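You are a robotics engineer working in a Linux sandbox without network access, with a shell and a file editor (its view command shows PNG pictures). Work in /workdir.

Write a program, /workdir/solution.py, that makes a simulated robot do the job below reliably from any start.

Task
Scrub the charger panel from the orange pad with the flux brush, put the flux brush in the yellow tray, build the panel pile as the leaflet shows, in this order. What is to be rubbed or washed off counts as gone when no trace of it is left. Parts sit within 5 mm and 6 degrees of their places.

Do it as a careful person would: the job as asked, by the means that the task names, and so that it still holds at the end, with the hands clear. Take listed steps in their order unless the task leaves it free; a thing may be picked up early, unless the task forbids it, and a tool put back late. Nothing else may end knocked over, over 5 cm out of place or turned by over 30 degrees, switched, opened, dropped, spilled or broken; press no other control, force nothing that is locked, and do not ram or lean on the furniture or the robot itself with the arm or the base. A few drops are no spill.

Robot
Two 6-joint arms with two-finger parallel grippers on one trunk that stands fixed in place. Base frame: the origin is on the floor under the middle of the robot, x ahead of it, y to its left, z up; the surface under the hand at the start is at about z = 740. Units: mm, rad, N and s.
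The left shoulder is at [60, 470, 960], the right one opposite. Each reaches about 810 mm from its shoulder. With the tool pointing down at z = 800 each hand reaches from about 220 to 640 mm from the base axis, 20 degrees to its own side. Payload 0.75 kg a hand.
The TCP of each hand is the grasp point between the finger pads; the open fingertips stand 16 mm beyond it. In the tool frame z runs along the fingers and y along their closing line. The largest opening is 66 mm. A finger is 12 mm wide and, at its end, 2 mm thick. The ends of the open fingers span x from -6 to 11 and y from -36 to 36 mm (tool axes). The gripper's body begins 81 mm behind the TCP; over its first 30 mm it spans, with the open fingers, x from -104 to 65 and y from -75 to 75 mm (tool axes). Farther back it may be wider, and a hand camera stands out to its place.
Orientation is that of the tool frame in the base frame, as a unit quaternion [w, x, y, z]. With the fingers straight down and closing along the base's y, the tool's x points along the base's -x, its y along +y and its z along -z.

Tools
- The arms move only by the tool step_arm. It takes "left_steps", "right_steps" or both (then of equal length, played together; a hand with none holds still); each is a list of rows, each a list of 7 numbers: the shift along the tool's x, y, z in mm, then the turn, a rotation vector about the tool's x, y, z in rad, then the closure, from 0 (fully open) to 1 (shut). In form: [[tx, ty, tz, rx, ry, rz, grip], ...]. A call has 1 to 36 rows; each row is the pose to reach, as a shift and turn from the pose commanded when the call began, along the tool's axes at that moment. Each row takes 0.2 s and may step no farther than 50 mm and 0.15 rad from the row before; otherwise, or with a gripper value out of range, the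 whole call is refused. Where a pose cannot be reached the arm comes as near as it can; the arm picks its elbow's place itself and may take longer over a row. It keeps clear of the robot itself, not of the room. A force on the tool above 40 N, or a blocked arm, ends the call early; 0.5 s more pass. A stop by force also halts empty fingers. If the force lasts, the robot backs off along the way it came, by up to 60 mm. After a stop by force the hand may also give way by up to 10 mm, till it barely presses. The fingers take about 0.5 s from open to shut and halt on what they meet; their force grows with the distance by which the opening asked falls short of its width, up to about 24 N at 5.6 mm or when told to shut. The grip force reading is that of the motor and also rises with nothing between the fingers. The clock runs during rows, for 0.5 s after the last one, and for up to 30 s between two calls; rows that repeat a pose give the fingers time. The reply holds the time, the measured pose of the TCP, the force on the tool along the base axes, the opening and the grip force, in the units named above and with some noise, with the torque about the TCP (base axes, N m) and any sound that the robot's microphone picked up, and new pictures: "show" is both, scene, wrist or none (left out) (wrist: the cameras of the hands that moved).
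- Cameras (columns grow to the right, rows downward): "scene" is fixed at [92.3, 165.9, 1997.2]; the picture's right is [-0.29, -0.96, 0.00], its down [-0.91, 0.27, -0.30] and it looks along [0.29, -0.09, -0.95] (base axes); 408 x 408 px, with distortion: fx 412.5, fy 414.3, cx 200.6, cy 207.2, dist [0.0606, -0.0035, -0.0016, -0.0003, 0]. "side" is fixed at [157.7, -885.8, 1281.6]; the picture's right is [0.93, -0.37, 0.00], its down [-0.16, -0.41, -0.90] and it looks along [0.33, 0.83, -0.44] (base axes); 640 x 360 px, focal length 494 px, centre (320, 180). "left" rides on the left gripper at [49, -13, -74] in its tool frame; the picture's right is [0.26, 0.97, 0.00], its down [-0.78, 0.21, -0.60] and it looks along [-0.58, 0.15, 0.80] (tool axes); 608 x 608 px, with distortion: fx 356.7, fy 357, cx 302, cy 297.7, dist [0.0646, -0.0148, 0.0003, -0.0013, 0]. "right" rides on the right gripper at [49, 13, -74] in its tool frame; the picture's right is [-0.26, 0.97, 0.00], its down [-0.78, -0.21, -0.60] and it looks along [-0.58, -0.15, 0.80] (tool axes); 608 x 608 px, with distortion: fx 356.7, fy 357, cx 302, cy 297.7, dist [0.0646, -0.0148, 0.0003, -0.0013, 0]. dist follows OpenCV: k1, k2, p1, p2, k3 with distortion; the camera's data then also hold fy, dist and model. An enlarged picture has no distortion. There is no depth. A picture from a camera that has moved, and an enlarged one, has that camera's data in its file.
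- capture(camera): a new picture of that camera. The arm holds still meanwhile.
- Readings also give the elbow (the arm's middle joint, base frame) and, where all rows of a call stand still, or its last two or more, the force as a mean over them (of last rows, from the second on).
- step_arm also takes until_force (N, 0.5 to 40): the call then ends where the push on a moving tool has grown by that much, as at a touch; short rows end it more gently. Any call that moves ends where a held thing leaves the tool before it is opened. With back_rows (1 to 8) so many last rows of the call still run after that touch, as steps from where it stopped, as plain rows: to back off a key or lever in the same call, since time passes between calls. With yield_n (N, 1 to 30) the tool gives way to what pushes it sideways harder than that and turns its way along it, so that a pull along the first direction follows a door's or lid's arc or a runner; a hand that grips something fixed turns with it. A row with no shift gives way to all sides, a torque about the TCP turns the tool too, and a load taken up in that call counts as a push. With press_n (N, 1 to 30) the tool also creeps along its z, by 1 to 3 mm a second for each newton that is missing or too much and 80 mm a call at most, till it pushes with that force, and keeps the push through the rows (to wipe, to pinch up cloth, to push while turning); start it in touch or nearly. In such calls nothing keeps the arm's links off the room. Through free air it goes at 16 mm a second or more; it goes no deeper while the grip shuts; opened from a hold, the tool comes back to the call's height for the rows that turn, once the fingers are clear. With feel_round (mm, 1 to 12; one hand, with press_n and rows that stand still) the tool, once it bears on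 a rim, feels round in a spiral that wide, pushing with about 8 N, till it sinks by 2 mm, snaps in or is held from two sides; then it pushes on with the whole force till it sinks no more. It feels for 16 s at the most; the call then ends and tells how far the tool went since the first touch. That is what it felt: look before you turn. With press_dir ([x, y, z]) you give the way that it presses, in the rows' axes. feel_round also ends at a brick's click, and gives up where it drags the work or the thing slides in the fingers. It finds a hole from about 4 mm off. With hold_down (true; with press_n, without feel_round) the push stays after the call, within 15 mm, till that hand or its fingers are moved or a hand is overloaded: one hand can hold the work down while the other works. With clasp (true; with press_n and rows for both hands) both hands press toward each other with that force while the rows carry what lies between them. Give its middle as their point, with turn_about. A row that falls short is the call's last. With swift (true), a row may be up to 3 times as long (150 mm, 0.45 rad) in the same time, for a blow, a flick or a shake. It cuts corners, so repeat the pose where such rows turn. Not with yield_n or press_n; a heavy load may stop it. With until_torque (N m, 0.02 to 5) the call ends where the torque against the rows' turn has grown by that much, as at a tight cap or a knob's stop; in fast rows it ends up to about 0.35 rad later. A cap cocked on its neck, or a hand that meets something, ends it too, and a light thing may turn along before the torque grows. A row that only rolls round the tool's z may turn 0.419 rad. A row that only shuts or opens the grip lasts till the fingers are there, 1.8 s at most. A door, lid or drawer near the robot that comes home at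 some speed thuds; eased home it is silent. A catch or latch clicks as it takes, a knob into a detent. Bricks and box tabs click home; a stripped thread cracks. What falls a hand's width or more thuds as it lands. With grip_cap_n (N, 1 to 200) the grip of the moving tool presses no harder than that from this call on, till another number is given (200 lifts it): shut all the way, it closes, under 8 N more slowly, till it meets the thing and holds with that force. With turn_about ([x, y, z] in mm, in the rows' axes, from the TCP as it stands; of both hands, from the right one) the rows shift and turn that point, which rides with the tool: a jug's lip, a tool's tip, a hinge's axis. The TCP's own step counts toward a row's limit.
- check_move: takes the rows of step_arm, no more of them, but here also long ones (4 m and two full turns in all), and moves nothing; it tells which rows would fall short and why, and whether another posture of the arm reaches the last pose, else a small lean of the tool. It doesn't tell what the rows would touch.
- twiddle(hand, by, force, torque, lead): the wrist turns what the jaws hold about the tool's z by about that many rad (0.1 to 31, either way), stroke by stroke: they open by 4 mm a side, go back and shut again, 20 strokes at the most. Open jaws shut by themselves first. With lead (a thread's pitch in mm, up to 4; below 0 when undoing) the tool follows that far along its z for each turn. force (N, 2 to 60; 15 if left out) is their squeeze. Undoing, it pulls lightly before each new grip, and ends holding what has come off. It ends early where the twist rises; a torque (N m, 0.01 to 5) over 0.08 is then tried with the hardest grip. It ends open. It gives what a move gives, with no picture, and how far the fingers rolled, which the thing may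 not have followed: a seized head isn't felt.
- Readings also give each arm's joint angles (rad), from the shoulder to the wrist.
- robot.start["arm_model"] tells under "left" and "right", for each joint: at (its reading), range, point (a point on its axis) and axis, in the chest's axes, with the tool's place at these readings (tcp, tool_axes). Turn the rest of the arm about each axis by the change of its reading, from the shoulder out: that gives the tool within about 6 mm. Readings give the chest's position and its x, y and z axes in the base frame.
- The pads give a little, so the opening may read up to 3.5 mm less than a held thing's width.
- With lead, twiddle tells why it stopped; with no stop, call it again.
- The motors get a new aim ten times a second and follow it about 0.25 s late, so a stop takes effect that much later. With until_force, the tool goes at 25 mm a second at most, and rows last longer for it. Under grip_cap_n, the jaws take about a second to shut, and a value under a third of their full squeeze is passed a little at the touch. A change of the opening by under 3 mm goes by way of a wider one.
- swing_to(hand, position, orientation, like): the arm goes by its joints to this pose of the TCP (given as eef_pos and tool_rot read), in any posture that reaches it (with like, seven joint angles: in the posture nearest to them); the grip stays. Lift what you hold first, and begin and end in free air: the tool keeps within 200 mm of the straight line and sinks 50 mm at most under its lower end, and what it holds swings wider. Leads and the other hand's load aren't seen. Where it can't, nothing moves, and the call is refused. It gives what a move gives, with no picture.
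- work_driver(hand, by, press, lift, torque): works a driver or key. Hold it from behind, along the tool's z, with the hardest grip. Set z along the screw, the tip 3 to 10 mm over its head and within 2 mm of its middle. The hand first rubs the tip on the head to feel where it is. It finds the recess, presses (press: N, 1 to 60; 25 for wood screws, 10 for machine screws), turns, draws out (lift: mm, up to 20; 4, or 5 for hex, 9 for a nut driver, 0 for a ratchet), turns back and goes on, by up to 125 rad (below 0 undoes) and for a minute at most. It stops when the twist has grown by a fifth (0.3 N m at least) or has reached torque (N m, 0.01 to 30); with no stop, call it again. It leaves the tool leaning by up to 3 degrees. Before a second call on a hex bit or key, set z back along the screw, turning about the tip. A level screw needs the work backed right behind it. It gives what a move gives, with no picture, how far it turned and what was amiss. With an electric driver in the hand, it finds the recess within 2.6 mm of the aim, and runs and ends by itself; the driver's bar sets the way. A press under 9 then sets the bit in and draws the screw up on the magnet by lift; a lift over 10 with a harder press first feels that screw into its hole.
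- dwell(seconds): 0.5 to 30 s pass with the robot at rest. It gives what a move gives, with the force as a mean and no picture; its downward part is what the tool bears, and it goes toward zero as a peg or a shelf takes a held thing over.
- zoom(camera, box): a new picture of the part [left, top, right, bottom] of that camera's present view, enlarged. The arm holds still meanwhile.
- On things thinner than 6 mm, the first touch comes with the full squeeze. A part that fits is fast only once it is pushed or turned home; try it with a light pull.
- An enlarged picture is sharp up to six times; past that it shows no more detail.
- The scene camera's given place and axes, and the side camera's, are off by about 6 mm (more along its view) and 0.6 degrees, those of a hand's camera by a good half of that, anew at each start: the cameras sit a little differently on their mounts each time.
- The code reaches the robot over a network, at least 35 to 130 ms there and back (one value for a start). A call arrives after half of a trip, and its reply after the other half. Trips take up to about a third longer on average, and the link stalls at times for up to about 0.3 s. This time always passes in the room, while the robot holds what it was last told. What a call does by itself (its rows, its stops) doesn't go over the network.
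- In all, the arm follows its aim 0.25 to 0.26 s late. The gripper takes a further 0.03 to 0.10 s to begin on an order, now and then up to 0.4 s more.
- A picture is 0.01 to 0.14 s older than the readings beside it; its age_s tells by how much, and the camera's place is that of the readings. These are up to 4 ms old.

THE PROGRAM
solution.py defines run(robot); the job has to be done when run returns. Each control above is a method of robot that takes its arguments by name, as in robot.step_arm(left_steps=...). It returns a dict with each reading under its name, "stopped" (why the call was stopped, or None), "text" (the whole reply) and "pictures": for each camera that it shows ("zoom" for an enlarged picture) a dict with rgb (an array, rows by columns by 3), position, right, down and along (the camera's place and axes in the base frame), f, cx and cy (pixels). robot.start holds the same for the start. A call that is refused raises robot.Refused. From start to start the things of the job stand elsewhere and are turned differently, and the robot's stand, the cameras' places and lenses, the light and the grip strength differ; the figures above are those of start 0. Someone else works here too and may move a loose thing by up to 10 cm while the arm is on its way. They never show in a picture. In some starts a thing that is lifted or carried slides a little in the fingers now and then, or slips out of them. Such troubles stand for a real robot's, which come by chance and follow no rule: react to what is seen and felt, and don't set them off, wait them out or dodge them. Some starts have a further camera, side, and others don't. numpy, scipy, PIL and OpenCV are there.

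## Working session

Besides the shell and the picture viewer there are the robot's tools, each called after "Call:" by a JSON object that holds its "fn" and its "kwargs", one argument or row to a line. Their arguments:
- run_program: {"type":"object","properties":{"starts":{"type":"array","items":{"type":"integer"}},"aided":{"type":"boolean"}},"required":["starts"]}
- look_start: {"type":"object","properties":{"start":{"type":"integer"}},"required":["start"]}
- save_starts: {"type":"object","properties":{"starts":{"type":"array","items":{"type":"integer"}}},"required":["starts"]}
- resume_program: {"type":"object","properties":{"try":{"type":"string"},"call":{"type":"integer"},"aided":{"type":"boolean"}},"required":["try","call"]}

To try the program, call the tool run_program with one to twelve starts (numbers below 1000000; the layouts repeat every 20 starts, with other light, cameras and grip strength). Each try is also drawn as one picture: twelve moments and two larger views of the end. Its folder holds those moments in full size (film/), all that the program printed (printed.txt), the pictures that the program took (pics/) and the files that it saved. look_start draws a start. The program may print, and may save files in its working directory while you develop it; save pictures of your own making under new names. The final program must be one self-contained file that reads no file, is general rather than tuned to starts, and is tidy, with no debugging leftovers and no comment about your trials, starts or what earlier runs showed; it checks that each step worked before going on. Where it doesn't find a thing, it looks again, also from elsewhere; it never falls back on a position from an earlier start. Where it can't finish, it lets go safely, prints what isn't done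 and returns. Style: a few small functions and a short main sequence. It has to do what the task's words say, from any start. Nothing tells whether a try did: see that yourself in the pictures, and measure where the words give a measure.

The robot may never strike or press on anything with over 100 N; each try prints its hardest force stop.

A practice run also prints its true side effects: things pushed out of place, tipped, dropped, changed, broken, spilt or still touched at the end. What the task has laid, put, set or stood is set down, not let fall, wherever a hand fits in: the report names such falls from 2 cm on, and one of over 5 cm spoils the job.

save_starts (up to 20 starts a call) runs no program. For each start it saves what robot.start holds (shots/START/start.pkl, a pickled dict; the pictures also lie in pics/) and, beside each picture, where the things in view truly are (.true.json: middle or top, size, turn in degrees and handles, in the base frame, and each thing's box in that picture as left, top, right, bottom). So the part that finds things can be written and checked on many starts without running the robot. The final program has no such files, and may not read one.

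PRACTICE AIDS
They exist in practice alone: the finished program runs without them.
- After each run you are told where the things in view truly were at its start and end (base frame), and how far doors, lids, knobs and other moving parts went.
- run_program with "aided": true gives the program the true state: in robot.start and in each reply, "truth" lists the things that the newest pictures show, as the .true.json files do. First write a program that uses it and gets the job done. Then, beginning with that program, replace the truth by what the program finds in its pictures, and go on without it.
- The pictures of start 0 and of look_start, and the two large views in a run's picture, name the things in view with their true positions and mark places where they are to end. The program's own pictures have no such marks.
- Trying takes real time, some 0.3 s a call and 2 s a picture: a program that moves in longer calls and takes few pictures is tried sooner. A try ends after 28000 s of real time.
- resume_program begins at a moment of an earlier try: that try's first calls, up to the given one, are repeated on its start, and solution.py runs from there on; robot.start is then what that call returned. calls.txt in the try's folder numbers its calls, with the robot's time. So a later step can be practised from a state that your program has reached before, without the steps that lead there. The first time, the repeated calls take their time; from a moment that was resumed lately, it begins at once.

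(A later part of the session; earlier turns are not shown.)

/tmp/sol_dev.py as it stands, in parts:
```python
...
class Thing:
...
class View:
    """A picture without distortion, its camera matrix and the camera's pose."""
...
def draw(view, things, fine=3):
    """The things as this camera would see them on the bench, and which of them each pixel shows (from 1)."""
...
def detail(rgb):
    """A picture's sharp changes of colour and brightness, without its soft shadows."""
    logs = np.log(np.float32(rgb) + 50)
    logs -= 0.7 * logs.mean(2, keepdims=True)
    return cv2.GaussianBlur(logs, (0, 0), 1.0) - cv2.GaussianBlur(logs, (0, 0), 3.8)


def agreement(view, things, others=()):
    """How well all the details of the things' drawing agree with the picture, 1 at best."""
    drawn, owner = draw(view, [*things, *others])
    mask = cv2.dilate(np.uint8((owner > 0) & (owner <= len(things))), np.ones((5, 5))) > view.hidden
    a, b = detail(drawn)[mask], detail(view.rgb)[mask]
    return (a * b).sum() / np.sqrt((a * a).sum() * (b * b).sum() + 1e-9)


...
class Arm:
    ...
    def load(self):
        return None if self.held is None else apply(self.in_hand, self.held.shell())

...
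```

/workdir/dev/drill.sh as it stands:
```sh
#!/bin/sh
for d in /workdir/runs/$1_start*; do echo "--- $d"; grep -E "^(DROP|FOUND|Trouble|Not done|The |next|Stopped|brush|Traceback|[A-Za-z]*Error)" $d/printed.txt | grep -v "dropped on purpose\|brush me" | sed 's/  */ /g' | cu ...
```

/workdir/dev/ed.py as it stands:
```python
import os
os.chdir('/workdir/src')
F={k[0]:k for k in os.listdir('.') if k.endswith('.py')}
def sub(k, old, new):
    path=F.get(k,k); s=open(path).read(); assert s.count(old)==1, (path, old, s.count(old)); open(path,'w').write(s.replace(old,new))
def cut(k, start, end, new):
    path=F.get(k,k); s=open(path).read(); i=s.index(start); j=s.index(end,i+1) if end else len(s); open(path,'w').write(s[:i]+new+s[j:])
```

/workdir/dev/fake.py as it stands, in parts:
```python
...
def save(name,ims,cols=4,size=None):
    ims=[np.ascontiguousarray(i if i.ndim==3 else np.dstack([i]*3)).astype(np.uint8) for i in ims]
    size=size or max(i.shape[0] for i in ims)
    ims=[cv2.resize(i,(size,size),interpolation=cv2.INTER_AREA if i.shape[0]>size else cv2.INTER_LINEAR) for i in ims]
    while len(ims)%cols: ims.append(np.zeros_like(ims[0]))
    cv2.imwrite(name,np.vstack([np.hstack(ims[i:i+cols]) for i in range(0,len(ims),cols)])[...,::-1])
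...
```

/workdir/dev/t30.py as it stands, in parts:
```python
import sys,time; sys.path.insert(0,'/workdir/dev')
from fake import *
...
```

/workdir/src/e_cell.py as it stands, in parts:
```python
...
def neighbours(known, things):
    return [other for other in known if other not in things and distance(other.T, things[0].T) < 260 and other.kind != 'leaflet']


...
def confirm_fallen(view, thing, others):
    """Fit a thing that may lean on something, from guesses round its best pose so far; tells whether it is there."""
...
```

Call:
{"fn": "run_program", "kwargs": {
  "starts": [21,23,24,25],
  "aided": true
}}

```text
start 21: the program ran to its end; ended at 634 s after 410 calls; force stops 0; side effects: pile brush on the floor; pile brush was dropped, not set down; picture: runs/045_start21/film.png
truly, at the start (base frame, mm): flux brush middle [367.0, -262.0, 747.0], turned 90.0 degrees; charger panel middle [370.0, 33.0, 754.0], turned 90.0 degrees; yellow tray top [600.0, -374.0, 744.0], turned -76.0 degrees; panel carrier middle [598.0, 46.0, 778.0], turned -88.0 degrees; charger panel middle [486.0, -175.0, 749.0], turned -93.0 degrees; charger panel middle [625.0, -176.0, 749.0], turned 76.0 degrees; separator sheet middle [573.0, 388.0, 838.0], turned -10.0 degrees; charger panel middle [373.0, 265.0, 749.0], turned -84.0 degrees; charger panel middle [503.0, 265.0, 749.0], turned -89.0 degrees; separator sheet middle [580.0, 427.0, 838.0], turned -10.0 degrees; charger panel middle [641.0, 265.0, 749.0], turned -87.0 degrees; cardboard cover middle [588.0, 470.0, 838.0], turned -10.0 degrees; orange pad middle [370.0, 33.0, 742.0], turned -92.0 degrees
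truly, at the end (base frame, mm): flux brush middle [586.0, 94.0, 7.0], turned -176.0 degrees; charger panel middle [370.0, 33.0, 754.0], turned 90.0 degrees; yellow tray top [600.0, -374.0, 744.0], turned -76.0 degrees; panel carrier middle [598.0, 46.0, 778.0], turned -88.0 degrees; charger panel middle [486.0, -175.0, 749.0], turned -93.0 degrees; charger panel middle [625.0, -176.0, 749.0], turned 76.0 degrees; separator sheet middle [573.0, 388.0, 838.0], turned -10.0 degrees; charger panel middle [373.0, 265.0, 749.0], turned -84.0 degrees; charger panel middle [503.0, 265.0, 749.0], turned -89.0 degrees; separator sheet middle [580.0, 427.0, 838.0], turned -10.0 degrees; charger panel middle [641.0, 265.0, 749.0], turned -87.0 degrees; cardboard cover middle [588.0, 470.0, 838.0], turned -10.0 degrees
truly, parts that move: bottom third small parts cabinet drawer slides from 0 (shut) to 125 (open) mm: 0 at the start, 0 to 0 on the way, 0 at the end; bottom right small parts cabinet drawer slides from 0 (shut) to 125 (open) mm: 0 at the start, 0 to 0 on the way, 0 at the end
0.0 [618.54 546.3  756.88] 87.27353751885504 724.6571518738054
look 255 brush 8/44 [0. 0. 0. 0. 0. 0.]
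look 256 brush 30/44 [0. 0. 0. 0. 0. 0.]
fallen 0.0 [ 284.49 -314.01  757.87] 94.92478916648369 713.0360790052331
look 257 brush 10/44 [0. 0. 0. 0. 0. 0.]
look 258 brush 33/44 [0. 0. 0. 0. 0. 0.]
fallen 0.0 [288.99 244.94 754.89] 99.74606526888428 714.4611332014352
look 259 brush 8/44 [0. 0. 0. 0. 0. 0.]
look 260 brush 30/44 [0. 0. 0. 0. 0. 0.]
fallen 0.0 [ 285.7  -226.94  754.42] 95.74664316458521 728.478794059907
look 261 brush 13/44 [0. 0. 0. 0. 0. 0.]
look 262 brush 11/44 [0. 0. 0. 0. 0. 0.]
fallen 0.13 [641.13 544.21 785.21] 50.68837729293117 740.0513477861145
look 263 brush 12/44 [0. 0. 0. 0. 0. 0.]
look 264 brush 14/44 [0. 0. 0. 0. 0. 0.]
fallen 0.09 [279.52 148.16 784.9 ] 158.0905222313177 752.3120647387154
look 265 brush 14/44 [0. 0. 0. 0. 0. 0.]
look 266 brush 11/44 [0. 0. 0. 0. 0. 0.]
fallen 0.23 [284.72 379.44 774.72] 106.57612224810832 733.5220812214932
look 267 brush 12/44 [0. 0. 0. 0. 0. 0.]
look 268 brush 17/44 [0. 0. 0. 0. 0. 0.]
fallen 0.25 [283.73 255.97 774.38] 107.28525353311908 743.9676175711978
look 269 brush 11/39 [0. 0. 0. 0. 0. 0.]
look 270 brush 14/44 [0. 0. 0. 0. 0. 0.]
fallen 0.17 [739.25 431.87 761.09] 170.9688126033224 740.2039172292365
look 271 brush 6/44 [0. 0. 0. 0. 0. 0.]
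look 272 brush 5/44 [0. 0. 0. 0. 0. 0.]
fallen 0.03 [201.35 221.18 756.83] 125.60816599639976 717.2396886897454
look 273 brush 2/40 [0. 0. 0. 0. 0. 0.]
look 274 brush 9/44 [0. 0. 0. 0. 0. 0.]
fallen 0.08 [ 592.42 -431.74  752.21] 151.49568841834946 701.6059274748889
look 275 brush 9/44 [0. 0. 0. 0. 0. 0.]
look 276 brush 6/44 [0. 0. 0. 0. 0. 0.]
fallen 0.1 [ 567.89 -342.1   756.08] 42.55156413110433 734.0634747768636
look 277 brush 12/44 [0. 0. 0. 0. 0. 0.]
look 278 brush 12/44 [0. 0. 0. 0. 0. 0.]
fallen 0.26 [ 818.33 -449.42  751.55] 162.69234625034943 716.6558580245181
look 279 brush 8/39 [0. 0. 0. 0. 0. 0.]
look 280 brush 11/44 [0. 0. 0. 0. 0. 0.]
fallen 0.14 [ 696.61 -410.08  754.22] 109.22121537784965 726.6832799799369
look 281 brush 5/44 [0. 0. 0. 0. 0. 0.]
look 282 brush 12/44 [0. 0. 0. 0. 0. 0.]
fallen 0.23 [ 183.06 -147.84  760.  ] 130.58834481505434 713.1579846068265
look 283 brush 13/36 [0. 0. 0. 0. 0. 0.]
look 284 brush 5/44 [0. 0. 0. 0. 0. 0.]
fallen 0.21 [639.83 412.7  759.21] 37.68419574322179 733.3067156957317
The brush was not found again.
FOUND brush fallen [ 360.2 -264.9  746.7] 0 true ([586.0, 94.0, 7.0], 90) look 284
Not done: STUCK

start 23: the program ran to its end; ended at 371 s after 227 calls; force stops 0; side effects: pile brush is still touched; pile brush was dropped, not set down; flux brush was let fall 15 cm into its place; picture: runs/045_start23/film.png
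truly, at the start (base frame, mm): flux brush middle [369.0, -303.0, 747.0], turned 103.0 degrees; charger panel middle [385.0, -81.0, 754.0], turned 88.0 degrees; yellow tray top [621.0, -478.0, 744.0], turned -74.0 degrees; panel carrier middle [584.0, -54.0, 778.0], turned -90.0 degrees; charger panel middle [520.0, -286.0, 749.0], turned -93.0 degrees; charger panel middle [660.0, -270.0, 749.0], turned -74.0 degrees; separator sheet middle [469.0, 282.0, 838.0], turned -1.0 degrees; charger panel middle [374.0, 152.0, 749.0], turned -106.0 degrees; charger panel middle [514.0, 173.0, 749.0], turned -91.0 degrees; separator sheet middle [470.0, 322.0, 838.0], turned -1.0 degrees; charger panel middle [686.0, 168.0, 749.0], turned -100.0 degrees; cardboard cover middle [470.0, 366.0, 838.0], turned -1.0 degrees; orange pad middle [385.0, -81.0, 742.0], turned -94.0 degrees; sheet holder middle [470.0, 326.0, 762.0], turned -91.0 degrees
truly, at the end (base frame, mm): flux brush middle [40.0, 190.0, 840.0], turned 76.0 degrees; charger panel middle [385.0, -81.0, 754.0], turned 88.0 degrees; yellow tray top [621.0, -478.0, 744.0], turned -74.0 degrees; panel carrier middle [584.0, -54.0, 778.0], turned -90.0 degrees; charger panel middle [520.0, -286.0, 749.0], turned -93.0 degrees; charger panel middle [660.0, -270.0, 749.0], turned -74.0 degrees; separator sheet middle [469.0, 282.0, 838.0], turned -1.0 degrees; charger panel middle [374.0, 152.0, 749.0], turned -106.0 degrees; charger panel middle [514.0, 173.0, 749.0], turned -91.0 degrees; separator sheet middle [470.0, 322.0, 838.0], turned -1.0 degrees; charger panel middle [686.0, 168.0, 749.0], turned -100.0 degrees; cardboard cover middle [470.0, 366.0, 838.0], turned -1.0 degrees
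truly, parts that move: bottom third small parts cabinet drawer slides from 0 (shut) to 125 (open) mm: 0 at the start, 0 to 0 on the way, 0 at the end
n 0.68 [630.42  32.44 736.64] 75.95534296704152 651.9036331663578
look 110 brush 9/44 [0. 0. 0. 0. 0. 0.]
look 111 brush 10/44 [0. 0. 0. 0. 0. 0.]
fallen 0.19 [905.77 537.43 748.24] 167.56561508614178 726.9314477139334
look 112 brush 10/44 [0. 0. 0. 0. 0. 0.]
look 113 brush 14/44 [0. 0. 0. 0. 0. 0.]
fallen 0.25 [991.92 531.46 743.83] 47.35103016882589 710.3860807968658
look 114 brush 13/37 [0. 0. 0. 0. 0. 0.]
look 115 brush 34/44 [0. 0. 0. 0. 0. 0.]
fallen 0.0 [ 596.04 -167.66  765.16] 81.83969233771857 706.170215613841
look 116 brush 17/43 [0. 0. 0. 0. 0. 0.]
look 117 brush 26/44 [0. 0. 0. 0. 0. 0.]
fallen 0.0 [614.97  22.72 840.47] 51.41596665506653 768.0158423109905
look 118 brush 21/44 [0. 0. 0. 0. 0. 0.]
look 119 brush 15/44 [0. 0. 0. 0. 0. 0.]
fallen 0.39 [895.77 532.08 779.06] 78.49972849426054 738.1816868716099
look 120 brush 14/41 [0. 0. 0. 0. 0. 0.]
look 121 brush 16/43 [0. 0. 0. 0. 0. 0.]
fallen 0.28 [534.47  26.5  812.73] 49.903278337237694 736.6302869913301
look 122 brush 11/42 [0. 0. 0. 0. 0. 0.]
look 123 brush 31/44 [0. 0. 0. 0. 0. 0.]
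fallen 0.0 [ 636.87 -163.92  805.45] 117.64444471347136 748.7935986746858
look 124 brush 14/40 [0. 0. 0. 0. 0. 0.]
look 125 brush 19/44 [0. 0. 0. 0. 0. 0.]
fallen 0.27 [ 552.09 -342.06  747.88] 139.88322795566748 710.5440856540093
look 126 brush 1/44 [0. 0. 0. 0. 0. 0.]
look 127 brush 1/44 [0. 0. 0. 0. 0. 0.]
fallen 0.07 [220.26 205.27 754.68] 179.99300699512236 747.6753680109157
look 128 brush 1/44 [0. 0. 0. 0. 0. 0.]
look 129 brush 13/44 [0. 0. 0. 0. 0. 0.]
fallen 0.14 [877.08 498.05 759.45] 163.46299888982787 742.9213470509947
look 130 brush 5/44 [0. 0. 0. 0. 0. 0.]
look 131 brush 30/44 [0. 0. 0. 0. 0. 0.]
fallen 0.0 [770.54 409.01 750.04] 117.79372801447008 717.9370803430618
look 132 brush 5/44 [0. 0. 0. 0. 0. 0.]
look 133 brush 7/44 [0. 0. 0. 0. 0. 0.]
fallen 0.09 [ 831.02 -455.07  744.46] 124.19328681505309 715.6122902461309
look 134 brush 3/44 [0. 0. 0. 0. 0. 0.]
look 135 brush 6/44 [0. 0. 0. 0. 0. 0.]
fallen 0.12 [790.12 339.12 750.35] 128.58138363534513 699.0760186203404
look 136 brush 5/39 [0. 0. 0. 0. 0. 0.]
look 137 brush 9/44 [0. 0. 0. 0. 0. 0.]
fallen 0.14 [ 722.97 -422.35  746.5 ] 121.59472366979809 721.1885512922672
look 138 brush 0/43 [0. 0. 0. 0. 0. 0.]
look 139 brush 5/44 [0. 0. 0. 0. 0. 0.]
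fallen 0.18 [665.95 495.48 748.22] 8.4234669891827 736.8345544657741
The brush was not found again.
FOUND brush fallen [ 616.5 -165.9  767.4] 129 true ([40.0, 190.0, 840.0], 90) look 139
Not done: STUCK

start 24: the program ran to its end; ended at 362 s after 190 calls; force stops 0; side effects: pile brush was dropped, not set down; flux brush was let fall 11 cm into its place; picture: runs/045_start24/film.png
truly, at the start (base frame, mm): flux brush middle [226.0, -330.0, 747.0], turned 79.0 degrees; charger panel middle [233.0, 0.0, 754.0], turned 92.0 degrees; yellow tray top [492.0, -427.0, 744.0], turned -102.0 degrees; panel carrier middle [418.0, 0.0, 778.0], turned -87.0 degrees; charger panel middle [347.0, -233.0, 749.0], turned -90.0 degrees; charger panel middle [470.0, -229.0, 749.0], turned -85.0 degrees; separator sheet middle [323.0, 335.0, 838.0], turned 7.0 degrees; charger panel middle [249.0, 193.0, 749.0], turned -92.0 degrees; charger panel middle [353.0, 215.0, 749.0], turned -89.0 degrees; separator sheet middle [318.0, 375.0, 838.0], turned 7.0 degrees; charger panel middle [599.0, 207.0, 749.0], turned -168.0 degrees; cardboard cover middle [313.0, 418.0, 838.0], turned 7.0 degrees; orange pad middle [233.0, 0.0, 742.0], turned -90.0 degrees; leaflet middle [694.0, -91.0, 873.0], turned -84.0 degrees; yellow tray middle [492.0, -427.0, 750.0], turned -102.0 degrees; bottom third small parts cabinet drawer middle [765.0, -199.0, 1079.0], slid to 0.0 (shut 0.0, open 125.0)
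truly, at the end (base frame, mm): flux brush middle [303.0, -90.0, 752.0], turned 61.0 degrees; charger panel middle [233.0, 0.0, 754.0], turned 92.0 degrees; yellow tray top [492.0, -427.0, 744.0], turned -102.0 degrees; panel carrier middle [418.0, 0.0, 778.0], turned -87.0 degrees; charger panel middle [347.0, -233.0, 749.0], turned -90.0 degrees; charger panel middle [470.0, -229.0, 749.0], turned -85.0 degrees; separator sheet middle [323.0, 335.0, 838.0], turned 7.0 degrees; charger panel middle [249.0, 193.0, 749.0], turned -92.0 degrees; charger panel middle [353.0, 215.0, 749.0], turned -89.0 degrees; separator sheet middle [318.0, 375.0, 838.0], turned 7.0 degrees; charger panel middle [599.0, 207.0, 749.0], turned -168.0 degrees; cardboard cover middle [313.0, 418.0, 838.0], turned 7.0 degrees; sheet holder middle [318.0, 379.0, 762.0], turned -83.0 degrees
truly, parts that move: bottom third small parts cabinet drawer slides from 0 (shut) to 125 (open) mm: 0 at the start, 0 to 0 on the way, 0 at the end; bottom left small parts cabinet drawer slides from 0 (shut) to 125 (open) mm: 0 at the start, 0 to 0 on the way, 0 at the end; third left small parts cabinet drawer slides from 0 (shut) to 125 (open) mm: 0 at the start, 0 to 0 on the way, 0 at the end; bottom right small parts cabinet drawer slides from 0 (shut) to 125 (open) mm: 0 at the start, 0 to 0 on the way, 0 at the end; bottom second small parts cabinet drawer slides from 0 (shut) to 125 (open) mm: 0 at the start, 0 to 0 on the way, 0 at the end
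 -0.]
look 69 pad 28/28 [ 0.  0. -0. -0.  0. -0.]
look 70 panel 59/59 [-0. -0. -0.  0.  0.  0.]
look 71 panel 79/79 [ 0.  0.  0.  0. -0.  0.]
look 72 panel 79/79 [-0. -0.  0.  0.  0. -0.]
look 73 panel 79/79 [-0. -0.  0.  0.  0. -0.]
look 74 panel 79/79 [ 0. -0.  0.  0. -0. -0.]
look 75 panel 79/79 [-0.  0.  0.  0. -0. -0.]
look 76 brush 22/44 [ 0.1  1.   0.3 -0.  -0.   0.1]
look 77 brush 16/35 [0. 0. 0. 0. 0. 0.]
look 78 brush 35/44 [0. 0. 0. 0. 0. 0.]
fallen 0.62 [437.72  71.53 827.93] 38.949285618938525 768.882167818267
FOUND brush fallen [438.2  71.6 827.7] 39 true ([303.0, -90.0, 752.0], 100) look 78
brush 50.47197551196598 left 0.0
look 79 brush 5/28 [-3.   1.4 -0.5  7.7 -2.7  0. ]
look 80 brush 5/28 [-1.9  1.1 -1.   6.4 -1.7  1.3]
Trouble: the brush is not where it was.
look 81 carrier 40/42 [-0.   0.1  0.   0.  -0.  -0. ]
look 82 holder 70/83 [-0.  0. -0.  0.  0.  0.]
look 83 tray 25/28 [-0.  -0.1  0.  -0.   0.   0. ]
look 84 pad 28/28 [-0. -0. -0. -0.  0.  0.]
look 85 panel 59/59 [ 0. -0. -0.  0.  0.  0.]
look 86 panel 79/79 [-0. -0.  0.  0. -0. -0.]
look 87 panel 79/79 [0. 0. 0. 0. 0. 0.]
look 88 panel 79/79 [-0.  0.  0.  0.  0. -0.]
look 89 panel 79/79 [-0.  0.  0.  0. -0.  0.]
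look 90 panel 79/79 [-0. -0.  0.  0. -0. -0.]
look 91 brush 17/44 [-0.6  1.3  0.2  0.5  0.4 -1.4]
look 92 brush 13/36 [0. 0. 0. 0. 0. 0.]
look 93 brush 32/44 [0. 0. 0. 0. 0. 0.]
fallen 0.67 [426.91  73.58 815.39] 37.05547879320078 755.204598484738
FOUND brush fallen [427.4  73.6 815.1] 37 true ([303.0, -90.0, 752.0], 100) look 93
brush 50.47197551196598 left 0.0
look 94 brush 2/30 [-2.6 -0.1  4.7  4.4 -0.2 -1.8]
look 95 brush 2/30 [-2.3  0.1  3.6  4.   0.5 -2.3]
Trouble: the brush is not where it was.
look 96 carrier 39/42 [ 0.1 -0.   0.   0.  -0.   0. ]
look 97 holder 70/83 [-0. -0.  0.  0.  0. -0.]
look 98 tray 25/28 [-0.   0.1  0.  -0.   0.   0. ]
look 99 pad 28/28 [ 0. -0. -0. -0.  0. -0.]
look 100 panel 59/59 [ 0.  0. -0.  0.  0. -0.]
look 101 panel 79/79 [ 0.  0.  0.  0. -0.  0.]
look 102 panel 79/79 [-0. -0.  0.  0.  0. -0.]
look 103 panel 79/79 [ 0. -0.  0.  0.  0. -0.]
look 104 panel 79/79 [ 0.  0.  0.  0. -0.  0.]
look 105 panel 79/79 [-0.  0.  0.  0. -0.  0.]
look 106 brush 19/44 [ 1.3  0.9  0.7 -0.1 -0.1  0.2]
look 107 brush 12/35 [0. 0. 0. 0. 0. 0.]
look 108 brush 30/44 [0. 0. 0. 0. 0. 0.]
fallen 0.65 [425.24  65.72 842.83] 37.18830680462437 782.5627433818515
FOUND brush fallen [425.7  65.8 842.5] 37 true ([303.0, -90.0, 752.0], 100) look 108
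Not done: STUCK

start 25: the program ran to its end; ended at 282 s after 170 calls; force stops 0; side effects: pile brush was dropped, not set down; flux brush was let fall 13 cm into its place; picture: runs/045_start25/film.png
truly, at the start (base frame, mm): flux brush middle [257.0, -167.0, 747.0], turned 90.0 degrees; charger panel middle [290.0, 104.0, 754.0], turned 79.0 degrees; yellow tray top [465.0, -353.0, 744.0], turned -88.0 degrees; panel carrier middle [500.0, 103.0, 778.0], turned -93.0 degrees; charger panel middle [374.0, -134.0, 749.0], turned -100.0 degrees; charger panel middle [525.0, -119.0, 749.0], turned -101.0 degrees; separator sheet middle [503.0, 449.0, 838.0], turned 4.0 degrees; charger panel middle [279.0, 440.0, 749.0], turned -85.0 degrees; charger panel middle [415.0, 331.0, 749.0], turned -92.0 degrees; separator sheet middle [500.0, 489.0, 838.0], turned 4.0 degrees; charger panel middle [541.0, 324.0, 749.0], turned -93.0 degrees; cardboard cover middle [497.0, 533.0, 838.0], turned 4.0 degrees; orange pad middle [290.0, 104.0, 742.0], turned -103.0 degrees; yellow tray middle [465.0, -353.0, 750.0], turned -88.0 degrees; sheet holder middle [500.0, 493.0, 762.0], turned -86.0 degrees
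truly, at the end (base frame, mm): flux brush middle [257.0, -160.0, 748.0], turned 22.0 degrees; charger panel middle [290.0, 104.0, 754.0], turned 79.0 degrees; yellow tray top [465.0, -353.0, 744.0], turned -88.0 degrees; panel carrier middle [500.0, 103.0, 778.0], turned -93.0 degrees; charger panel middle [374.0, -134.0, 749.0], turned -100.0 degrees; charger panel middle [525.0, -119.0, 749.0], turned -101.0 degrees; separator sheet middle [503.0, 449.0, 838.0], turned 4.0 degrees; charger panel middle [279.0, 440.0, 749.0], turned -85.0 degrees; charger panel middle [415.0, 331.0, 749.0], turned -92.0 degrees; separator sheet middle [500.0, 489.0, 838.0], turned 4.0 degrees; charger panel middle [541.0, 324.0, 749.0], turned -93.0 degrees; cardboard cover middle [497.0, 533.0, 838.0], turned 4.0 degrees
truly, parts that move: bottom left small parts cabinet drawer slides from 0 (shut) to 125 (open) mm: 0 at the start, 0 to 0 on the way, 0 at the end; bottom right small parts cabinet drawer slides from 0 (shut) to 125 (open) mm: 0 at the start, 0 to 0 on the way, 0 at the end; bottom third small parts cabinet drawer slides from 0 (shut) to 125 (open) mm: 0 at the start, 0 to 0 on the way, 0 at the end
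04 [ 0.  0. -0.  0.  0. -0.]
look 58 tray 28/28 [ 0. -0. -0.  0.  0. -0.]
look 59 pad 28/28 [ 0. -0. -0.  0.  0.  0.]
look 60 panel 59/59 [-0.  0. -0.  0. -0.  0.]
look 61 panel 79/79 [ 0. -0. -0.  0. -0. -0.]
look 62 panel 79/79 [ 0. -0. -0.  0. -0. -0.]
look 63 panel 79/79 [-0.  0. -0.  0.  0. -0.]
look 64 panel 79/79 [-0.  0.  0.  0. -0. -0.]
look 65 panel 79/79 [ 0. -0. -0. -0. -0. -0.]
look 66 brush 23/44 [ 2.6  0.1  0.8 -0.1 -0.   0.3]
look 67 brush 14/38 [0. 0. 0. 0. 0. 0.]
look 68 brush 32/44 [0. 0. 0. 0. 0. 0.]
fallen 0.61 [553.3  201.14 726.41] 26.398822140735348 682.4027258491848
FOUND brush fallen [553.8 201.  726.2] 26 true ([257.0, -160.0, 748.0], 86) look 68
Trouble: no way to take the brush.
look 69 carrier 40/40 [ 0.   0.1  0.  -0.  -0.   0.1]
look 70 holder 81/105 [ 0.1  0.1 -0.   0.   0.  -0. ]
look 71 tray 28/28 [-0.  0. -0.  0.  0. -0.]
look 72 pad 28/28 [ 0. -0. -0.  0.  0. -0.]
look 73 panel 59/59 [-0.  0. -0.  0. -0. -0.]
look 74 panel 79/79 [ 0.  0. -0.  0. -0. -0.]
look 75 panel 79/79 [-0.  0. -0.  0. -0.  0.]
look 76 panel 79/79 [-0.  0.  0.  0.  0.  0.]
look 77 panel 79/79 [-0. -0.  0.  0. -0.  0.]
look 78 panel 79/79 [-0.  0. -0. -0. -0. -0.]
look 79 brush 23/44 [ 2.2 -0.2  0.7  0.   0.  -0.1]
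look 80 brush 14/39 [0. 0. 0. 0. 0. 0.]
look 81 brush 31/44 [0. 0. 0. 0. 0. 0.]
fallen 0.69 [545.66 199.91 750.78] 27.59433781536694 708.7962071538341
FOUND brush fallen [546.2 199.8 750.6] 28 true ([257.0, -160.0, 748.0], 86) look 81
brush hop 57.323441697099845 16.276244145903252 left [ 270.   -120.    747.      0.      0.     -1.05]
look 82 brush 3/30 [-0.4 -2.5 14.6 -0.6  3.8 -0.7]
look 83 brush 10/29 [  7.9   1.4   2.3 -58.4  10.    9.9]
Trouble: the brush is not where it was.
look 84 carrier 39/39 [-0.  -0.1  0.  -0.  -0.   0. ]
look 85 holder 81/105 [ 0.  0. -0.  0.  0.  0.]
look 86 tray 28/28 [-0. -0. -0.  0.  0.  0.]
look 87 pad 28/28 [-0.  0. -0.  0.  0. -0.]
look 88 panel 59/59 [-0. -0. -0.  0. -0.  0.]
look 89 panel 79/79 [-0.  0. -0.  0. -0.  0.]
look 90 panel 79/79 [-0.  0. -0.  0. -0.  0.]
look 91 panel 79/79 [-0. -0. -0.  0.  0. -0.]
look 92 panel 79/79 [ 0.  0.  0.  0. -0.  0.]
look 93 panel 79/79 [ 0. -0. -0. -0. -0.  0.]
look 94 brush 22/44 [ 2.4 -0.2  0.7 -0.  -0.   0.1]
look 95 brush 13/38 [0. 0. 0. 0. 0. 0.]
look 96 brush 34/44 [0. 0. 0. 0. 0. 0.]
fallen 0.62 [551.18 200.34 741.67] 21.506977663086577 700.7050219501527
FOUND brush fallen [551.7 200.2 741.5] 22 true ([257.0, -160.0, 748.0], 86) look 96
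Not done: STUCK
```

```bash
cd /workdir; dev/drill.sh 045 16; for s in 24 25; do sed -n '/DROP/,$p' runs/045_start$s/printed.txt | grep -E "brush|fallen|DROP" | head -12; done; python - <<'EOF'
import cv2
ims=[cv2.resize(cv2.imread(f'runs/045_start{s}/film.png'),None,fx=1,fy=1) for s in (24,25)]
print(ims[0].shape)
EOF
```

```text
--- /workdir/runs/045_start21
brush 1.7453292519943295 right 0.0
DROP 1 brush [302. -84. 885.] t 166.1
The brush was not found again.
FOUND brush fallen [ 360.2 -264.9 746.7] 0 true ([586.0, 94.0, 7.0], 90) look 59
brush 1.7453292519943295 right 0.0
Trouble: the brush is not where it was.
The brush was not found again.
FOUND brush fallen [ 360.2 -264.9 746.7] 0 true ([586.0, 94.0, 7.0], 90) look 104
brush 1.7453292519943295 right 0.0
Trouble: the brush is not where it was.
The brush was not found again.
FOUND brush fallen [ 360.2 -264.9 746.7] 0 true ([586.0, 94.0, 7.0], 90) look 149
brush 1.7453292519943295 right 0.0
Trouble: the brush is not where it was.
The brush was not found again.
FOUND brush fallen [ 360.2 -264.9 746.7] 0 true ([586.0, 94.0, 7.0], 90) look 194
--- /workdir/runs/045_start23
brush 14.01974033738589 right 0.0
DROP 1 brush [ 395. -166. 816.] t 181.1
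DROP 2 brush [ 17. 118. 1036.] t 189.5
FOUND brush fallen [ 619.4 -165.2 749.4] 132 true ([40.0, 190.0, 840.0], 90) look 37
Trouble: no way to take the brush.
FOUND brush fallen [ 620.4 -167.3 747.1] 131 true ([40.0, 190.0, 840.0], 90) look 56
Trouble: no way to take the brush.
FOUND brush fallen [ 617.9 -165.3 755.6] 134 true ([40.0, 190.0, 840.0], 90) look 75
Trouble: no way to take the brush.
FOUND brush fallen [ 616.5 -165.9 767.4] 129 true ([40.0, 190.0, 840.0], 90) look 94
brush 31.694609054938795 right 3.490658503988659
Trouble: the brush is not where it was.
The brush was not found again.
FOUND brush fallen [ 616.5 -165.9 767.4] 129 true ([40.0, 190.0, 840.0], 90) look 139
Not done: STUCK
--- /workdir/runs/045_start24
brush 28.04113207997034 right 1.3962634015954636
DROP 1 brush [269. -98. 866.] t 164.5
FOUND brush fallen [471.8 20.6 842.6] 138 true ([303.0, -90.0, 752.0], 100) look 33
brush 59.53317541057065 left 1.3962634015954636
Trouble: the brush is not where it was.
FOUND brush fallen [416.8 66.1 834.1] 37 true ([303.0, -90.0, 752.0], 100) look 48
brush 50.47197551196598 left 0.0
Trouble: the brush is not where it was.
FOUND brush fallen [426. 64.8 845.2] 38 true ([303.0, -90.0, 752.0], 100) look 63
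brush 50.47197551196598 left 0.0
Trouble: the brush is not where it was.
FOUND brush fallen [438.2 71.6 827.7] 39 true ([303.0, -90.0, 752.0], 100) look 78
brush 50.47197551196598 left 0.0
Trouble: the brush is not where it was.
FOUND brush fallen [427.4 73.6 815.1] 37 true ([303.0, -90.0, 752.0], 100) look 93
brush 50.47197551196598 left 0.0
--- /workdir/runs/045_start25
brush 1.7453292519943295 right 0.0
DROP 1 brush [ 273. -104. 893.] t 145.4
FOUND brush flat [ 261.5 -109.9 747. ] 0 true ([254.0, -110.0, 747.0], 90) look 25
brush 1.7453292519943295 right 0.0
DROP 2 brush [ 252. -114. 905.] t 178.9
FOUND brush fallen [532.7 198.6 792.1] 47 true ([257.0, -160.0, 748.0], 86) look 40
brush hop 42.792526803190924 5.235987755982989 left [ 270. -120. 747. 0. 0. -1.05]
Trouble: the brush is not where it was.
FOUND brush fallen [549.3 199.8 742.8] 40 true ([257.0, -160.0, 748.0], 86) look 55
Trouble: no way to take the brush.
FOUND brush fallen [553.8 201. 726.2] 26 true ([257.0, -160.0, 748.0], 86) look 68
Trouble: no way to take the brush.
FOUND brush fallen [546.2 199.8 750.6] 28 true ([257.0, -160.0, 748.0], 86) look 81
brush hop 57.323441697099845 16.276244145903252 left [ 270. -120. 747. 0. 0. -1.05]
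Trouble: the brush is not where it was.
FOUND brush fallen [551.7 200.2 741.5] 22 true ([257.0, -160.0, 748.0], 86) look 96
DROP 1 brush [269. -98. 866.] t 164.5
look 29 brush 3/44 [ 4.2  8.9 -0.1 -0.5  0.3  4.4]
look 30 brush 12/35 [0. 0. 0. 0. 0. 0.]
look 31 brush 28/44 [0. 0. 0. 0. 0. 0.]
fallen 0.76 [413.33  63.2  842.05] 34.24124642388602 785.1721741458059
look 32 brush 16/36 [0. 0. 0. 0. 0. 0.]
look 33 brush 35/44 [0. 0. 0. 0. 0. 0.]
fallen 0.83 [471.82  20.13 842.9 ] 137.58363991914248 776.7457250423872
FOUND brush fallen [471.8  20.6 842.6] 138 true ([303.0, -90.0, 752.0], 100) look 33
brush 59.53317541057065 left 1.3962634015954636
look 34 brush 1/24 [-0.1 -0.1  0.4  0.   0.   0. ]
look 35 brush 5/33 [  2.8   0.9   0.2 -27.1  -3.3 -14. ]
DROP 1 brush [ 273. -104.  893.] t 145.4
look 24 brush 3/44 [ 0.9 -9.9  3.1 -0.4  1.6  5. ]
look 25 brush 42/44 [0. 0. 0. 0. 0. 0.]
FOUND brush flat [ 261.5 -109.9  747. ] 0 true ([254.0, -110.0, 747.0], 90) look 25
brush 1.7453292519943295 right 0.0
look 26 brush 22/22 [ 1.1  0.3  0.  -0.   0.   0.4]
look 27 brush 19/19 [-0.6  0.1 -0.1  0.   0.   0.5]
brush meeting [297.02 -89.28 900.     1.     0.36   0.63] 25.487545046654997
DROP 2 brush [ 252. -114.  905.] t 178.9
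look 38 brush 8/44 [ 2.8  6.9 -1.6  0.1 -0.4 -1.5]
look 39 brush 14/39 [0. 0. 0. 0. 0. 0.]
look 40 brush 34/44 [0. 0. 0. 0. 0. 0.]
(1000, 1280, 3)
```

View /workdir/runs/045_start25/film.png

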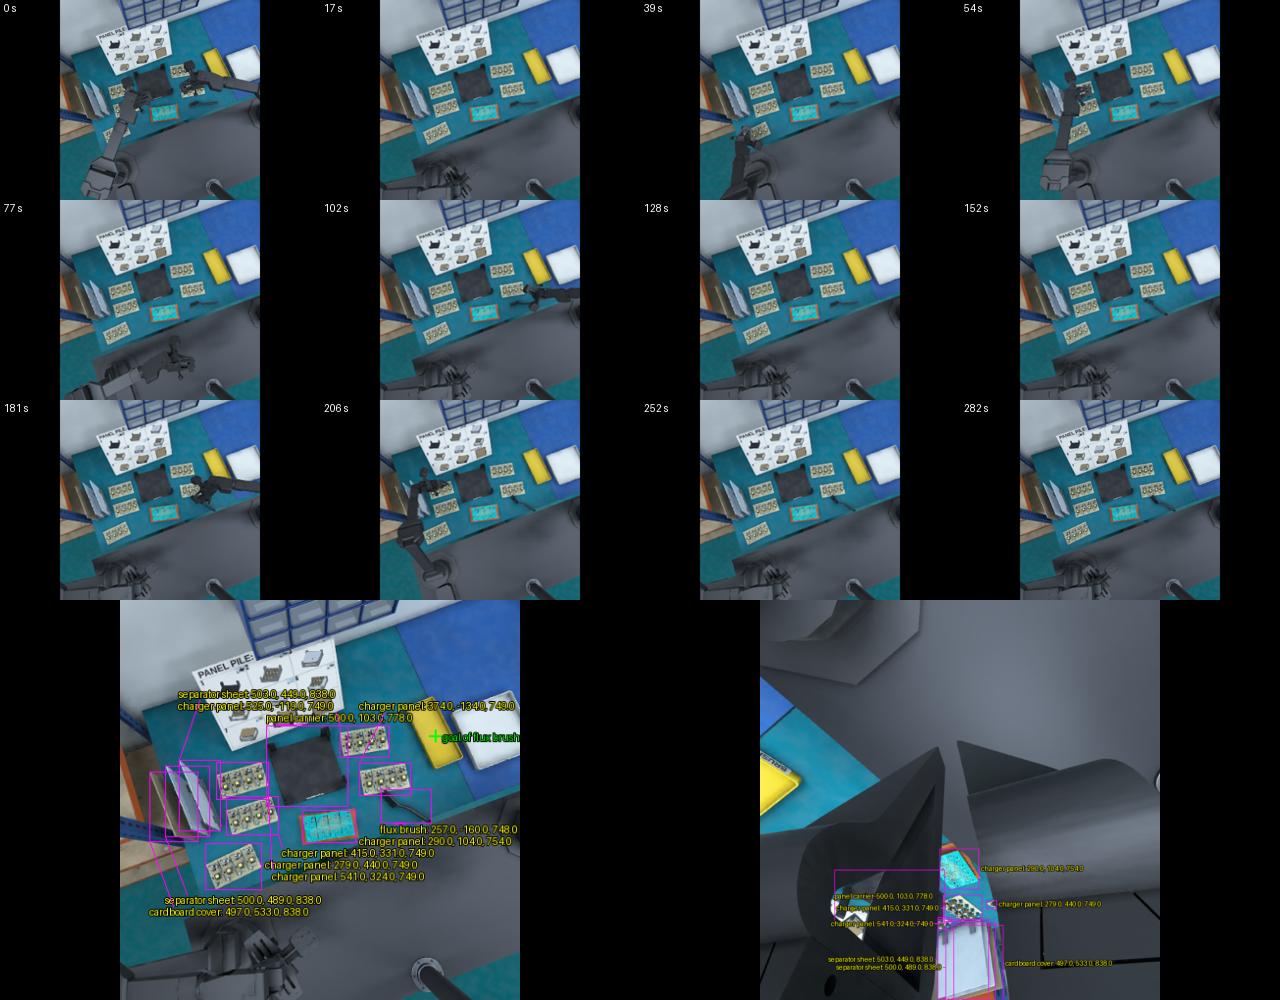

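```bash
cd /workdir/dev; cat > /tmp/e5.py <<'EOF'
import sys; sys.path.insert(0,'/workdir/dev')
from ed import *
sub('c','''    """How well all the details of the things' drawing agree with the picture, 1 at best."""
    drawn, owner = draw(view, [*things, *others])
''','''    """How well the things explain those details of the picture that the others don't, 1 at best."""
    (drawn, owner), bare = draw(view, [*things, *others]), detail(draw(view, others)[0])
''')
sub('c',"    a, b = detail(drawn)[mask], detail(view.rgb)[mask]\n","    a, b = (detail(drawn) - bare)[mask], (detail(view.rgb) - bare)[mask]\n")
EOF
python /tmp/e5.py; cd ..; ls runs/045_start25/pics | sed -n '60,100p' | tr '\n' ' '; cat > dev/t31.py <<'EOF'
import sys,time,glob,json; sys.path.insert(0,'/workdir/dev')
from fake import *
S.DEBUG=lambda v,t,f: print('   ',f.good,f.visible,end=' ')
ims=[]
for run,ns in (('045_start24',(31,33,48)),('045_start25',(25,40,55)),('045_start23',(37,)),('044_start1',(27,29,69,97))):
  for n in ns:
    rgb,K,C,hidden,kind,T,others=pickle.load(open(f'runs/{run}/look{n:03d}.pkl','rb'))
    view=View(rgb,K,C,hidden); th=Thing(kind,T); others=[Thing(*o) for o in others if o[0]!='brush']
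    t=time.time(); print(run,n,end=''); ok=confirm_fallen(view,th,neighbours(others,[th])); print('      ->',ok,round(time.time()-t))
EOF
python dev/t31.py
```

```text
069_right.png 083_zoom.json 083_zoom.png 084_zoom.json 084_zoom.png 085_zoom.json 085_zoom.png 086_zoom.json 086_zoom.png 087_zoom.json 087_zoom.png 088_zoom.json 088_zoom.png 089_zoom.json 089_zoom.png 090_zoom.json 090_zoom.png 091_zoom.json 091_zoom.png 092_zoom.json 092_zoom.png 093_zoom.json 093_zoom.png 094_zoom.json 094_zoom.png 095_zoom.json 095_zoom.png 098_right.json 098_right.png 100_right.json 100_right.png 114_zoom.json 114_zoom.png 115_zoom.json 115_zoom.png 116_zoom.json 116_zoom.png 117_zoom.json 117_zoom.png 118_zoom.json 118_zoom.png 045_start24 31    31 44 fallen 0.58 [395.01  64.99 839.89] 65.15797707866263 783.7646587799669
      -> True 3
045_start24 33    30 44 fallen 0.5 [448.51  -9.71 912.39] 140.73330876489632 850.2702940775224
      -> True 3
045_start24 48    26 44 fallen 0.67 [417.13  71.02 820.  ] 32.69048397509426 763.0708349908839
      -> False 4
045_start25 25    43 44 fallen 0.6 [ 261.34 -108.15  753.13] 12.038763758913083 726.6631536267691
      -> True 3
045_start25 40    27 44 fallen 0.65 [545.53 200.22 761.24] 34.66343533814094 709.4343530191529
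      -> False 4
045_start25 55    33 44 fallen 0.73 [549.08 201.08 735.93] 28.809692803531874 689.0651832492971
      -> True 3
045_start23 37    26 44 fallen 0.78 [ 610.48 -163.43  760.21] 146.50615228462252 710.4634832190644
      -> False 4
044_start1 27    79 79 fallen 0.86 [607.02 163.1  754.77] 6.347834138349834 745.8670737777692
      -> True 8
044_start1 29    18 79 fallen 0.35 [653.58 264.91 706.35] 27.756505199931105 667.5204195865246
      -> False 8
044_start1 69    77 79 fallen 0.88 [615.79 136.69 757.93] 12.656545042822012 739.9832914962291
      -> True 8
044_start1 97    77 79 fallen 0.84 [568.75  44.38 756.01] 10.787749806617816 747.2095887908755
      -> True 10
```

```bash
cd /workdir; cat > dev/t32.py <<'EOF'
import sys,time,glob,json; sys.path.insert(0,'/workdir/dev')
from fake import *
ims=[]
for run,ns in (('045_start24',(31,)),('045_start25',(55,)),('045_start23',(37,))):
  for n in ns:
    rgb,K,C,hidden,kind,T,others=pickle.load(open(f'runs/{run}/look{n:03d}.pkl','rb'))
    view=View(rgb,K,C,hidden); th=Thing(kind,T,fallen=True); others=neighbours([Thing(*o) for o in others if o[0]!='brush'],[th])
    ims+=[rgb,draw(view,[th]+others)[0],draw(view,others)[0]]
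save('/tmp/a.png',ims,cols=3,size=400)
EOF
python dev/t32.py
```

```text
(no output)
```

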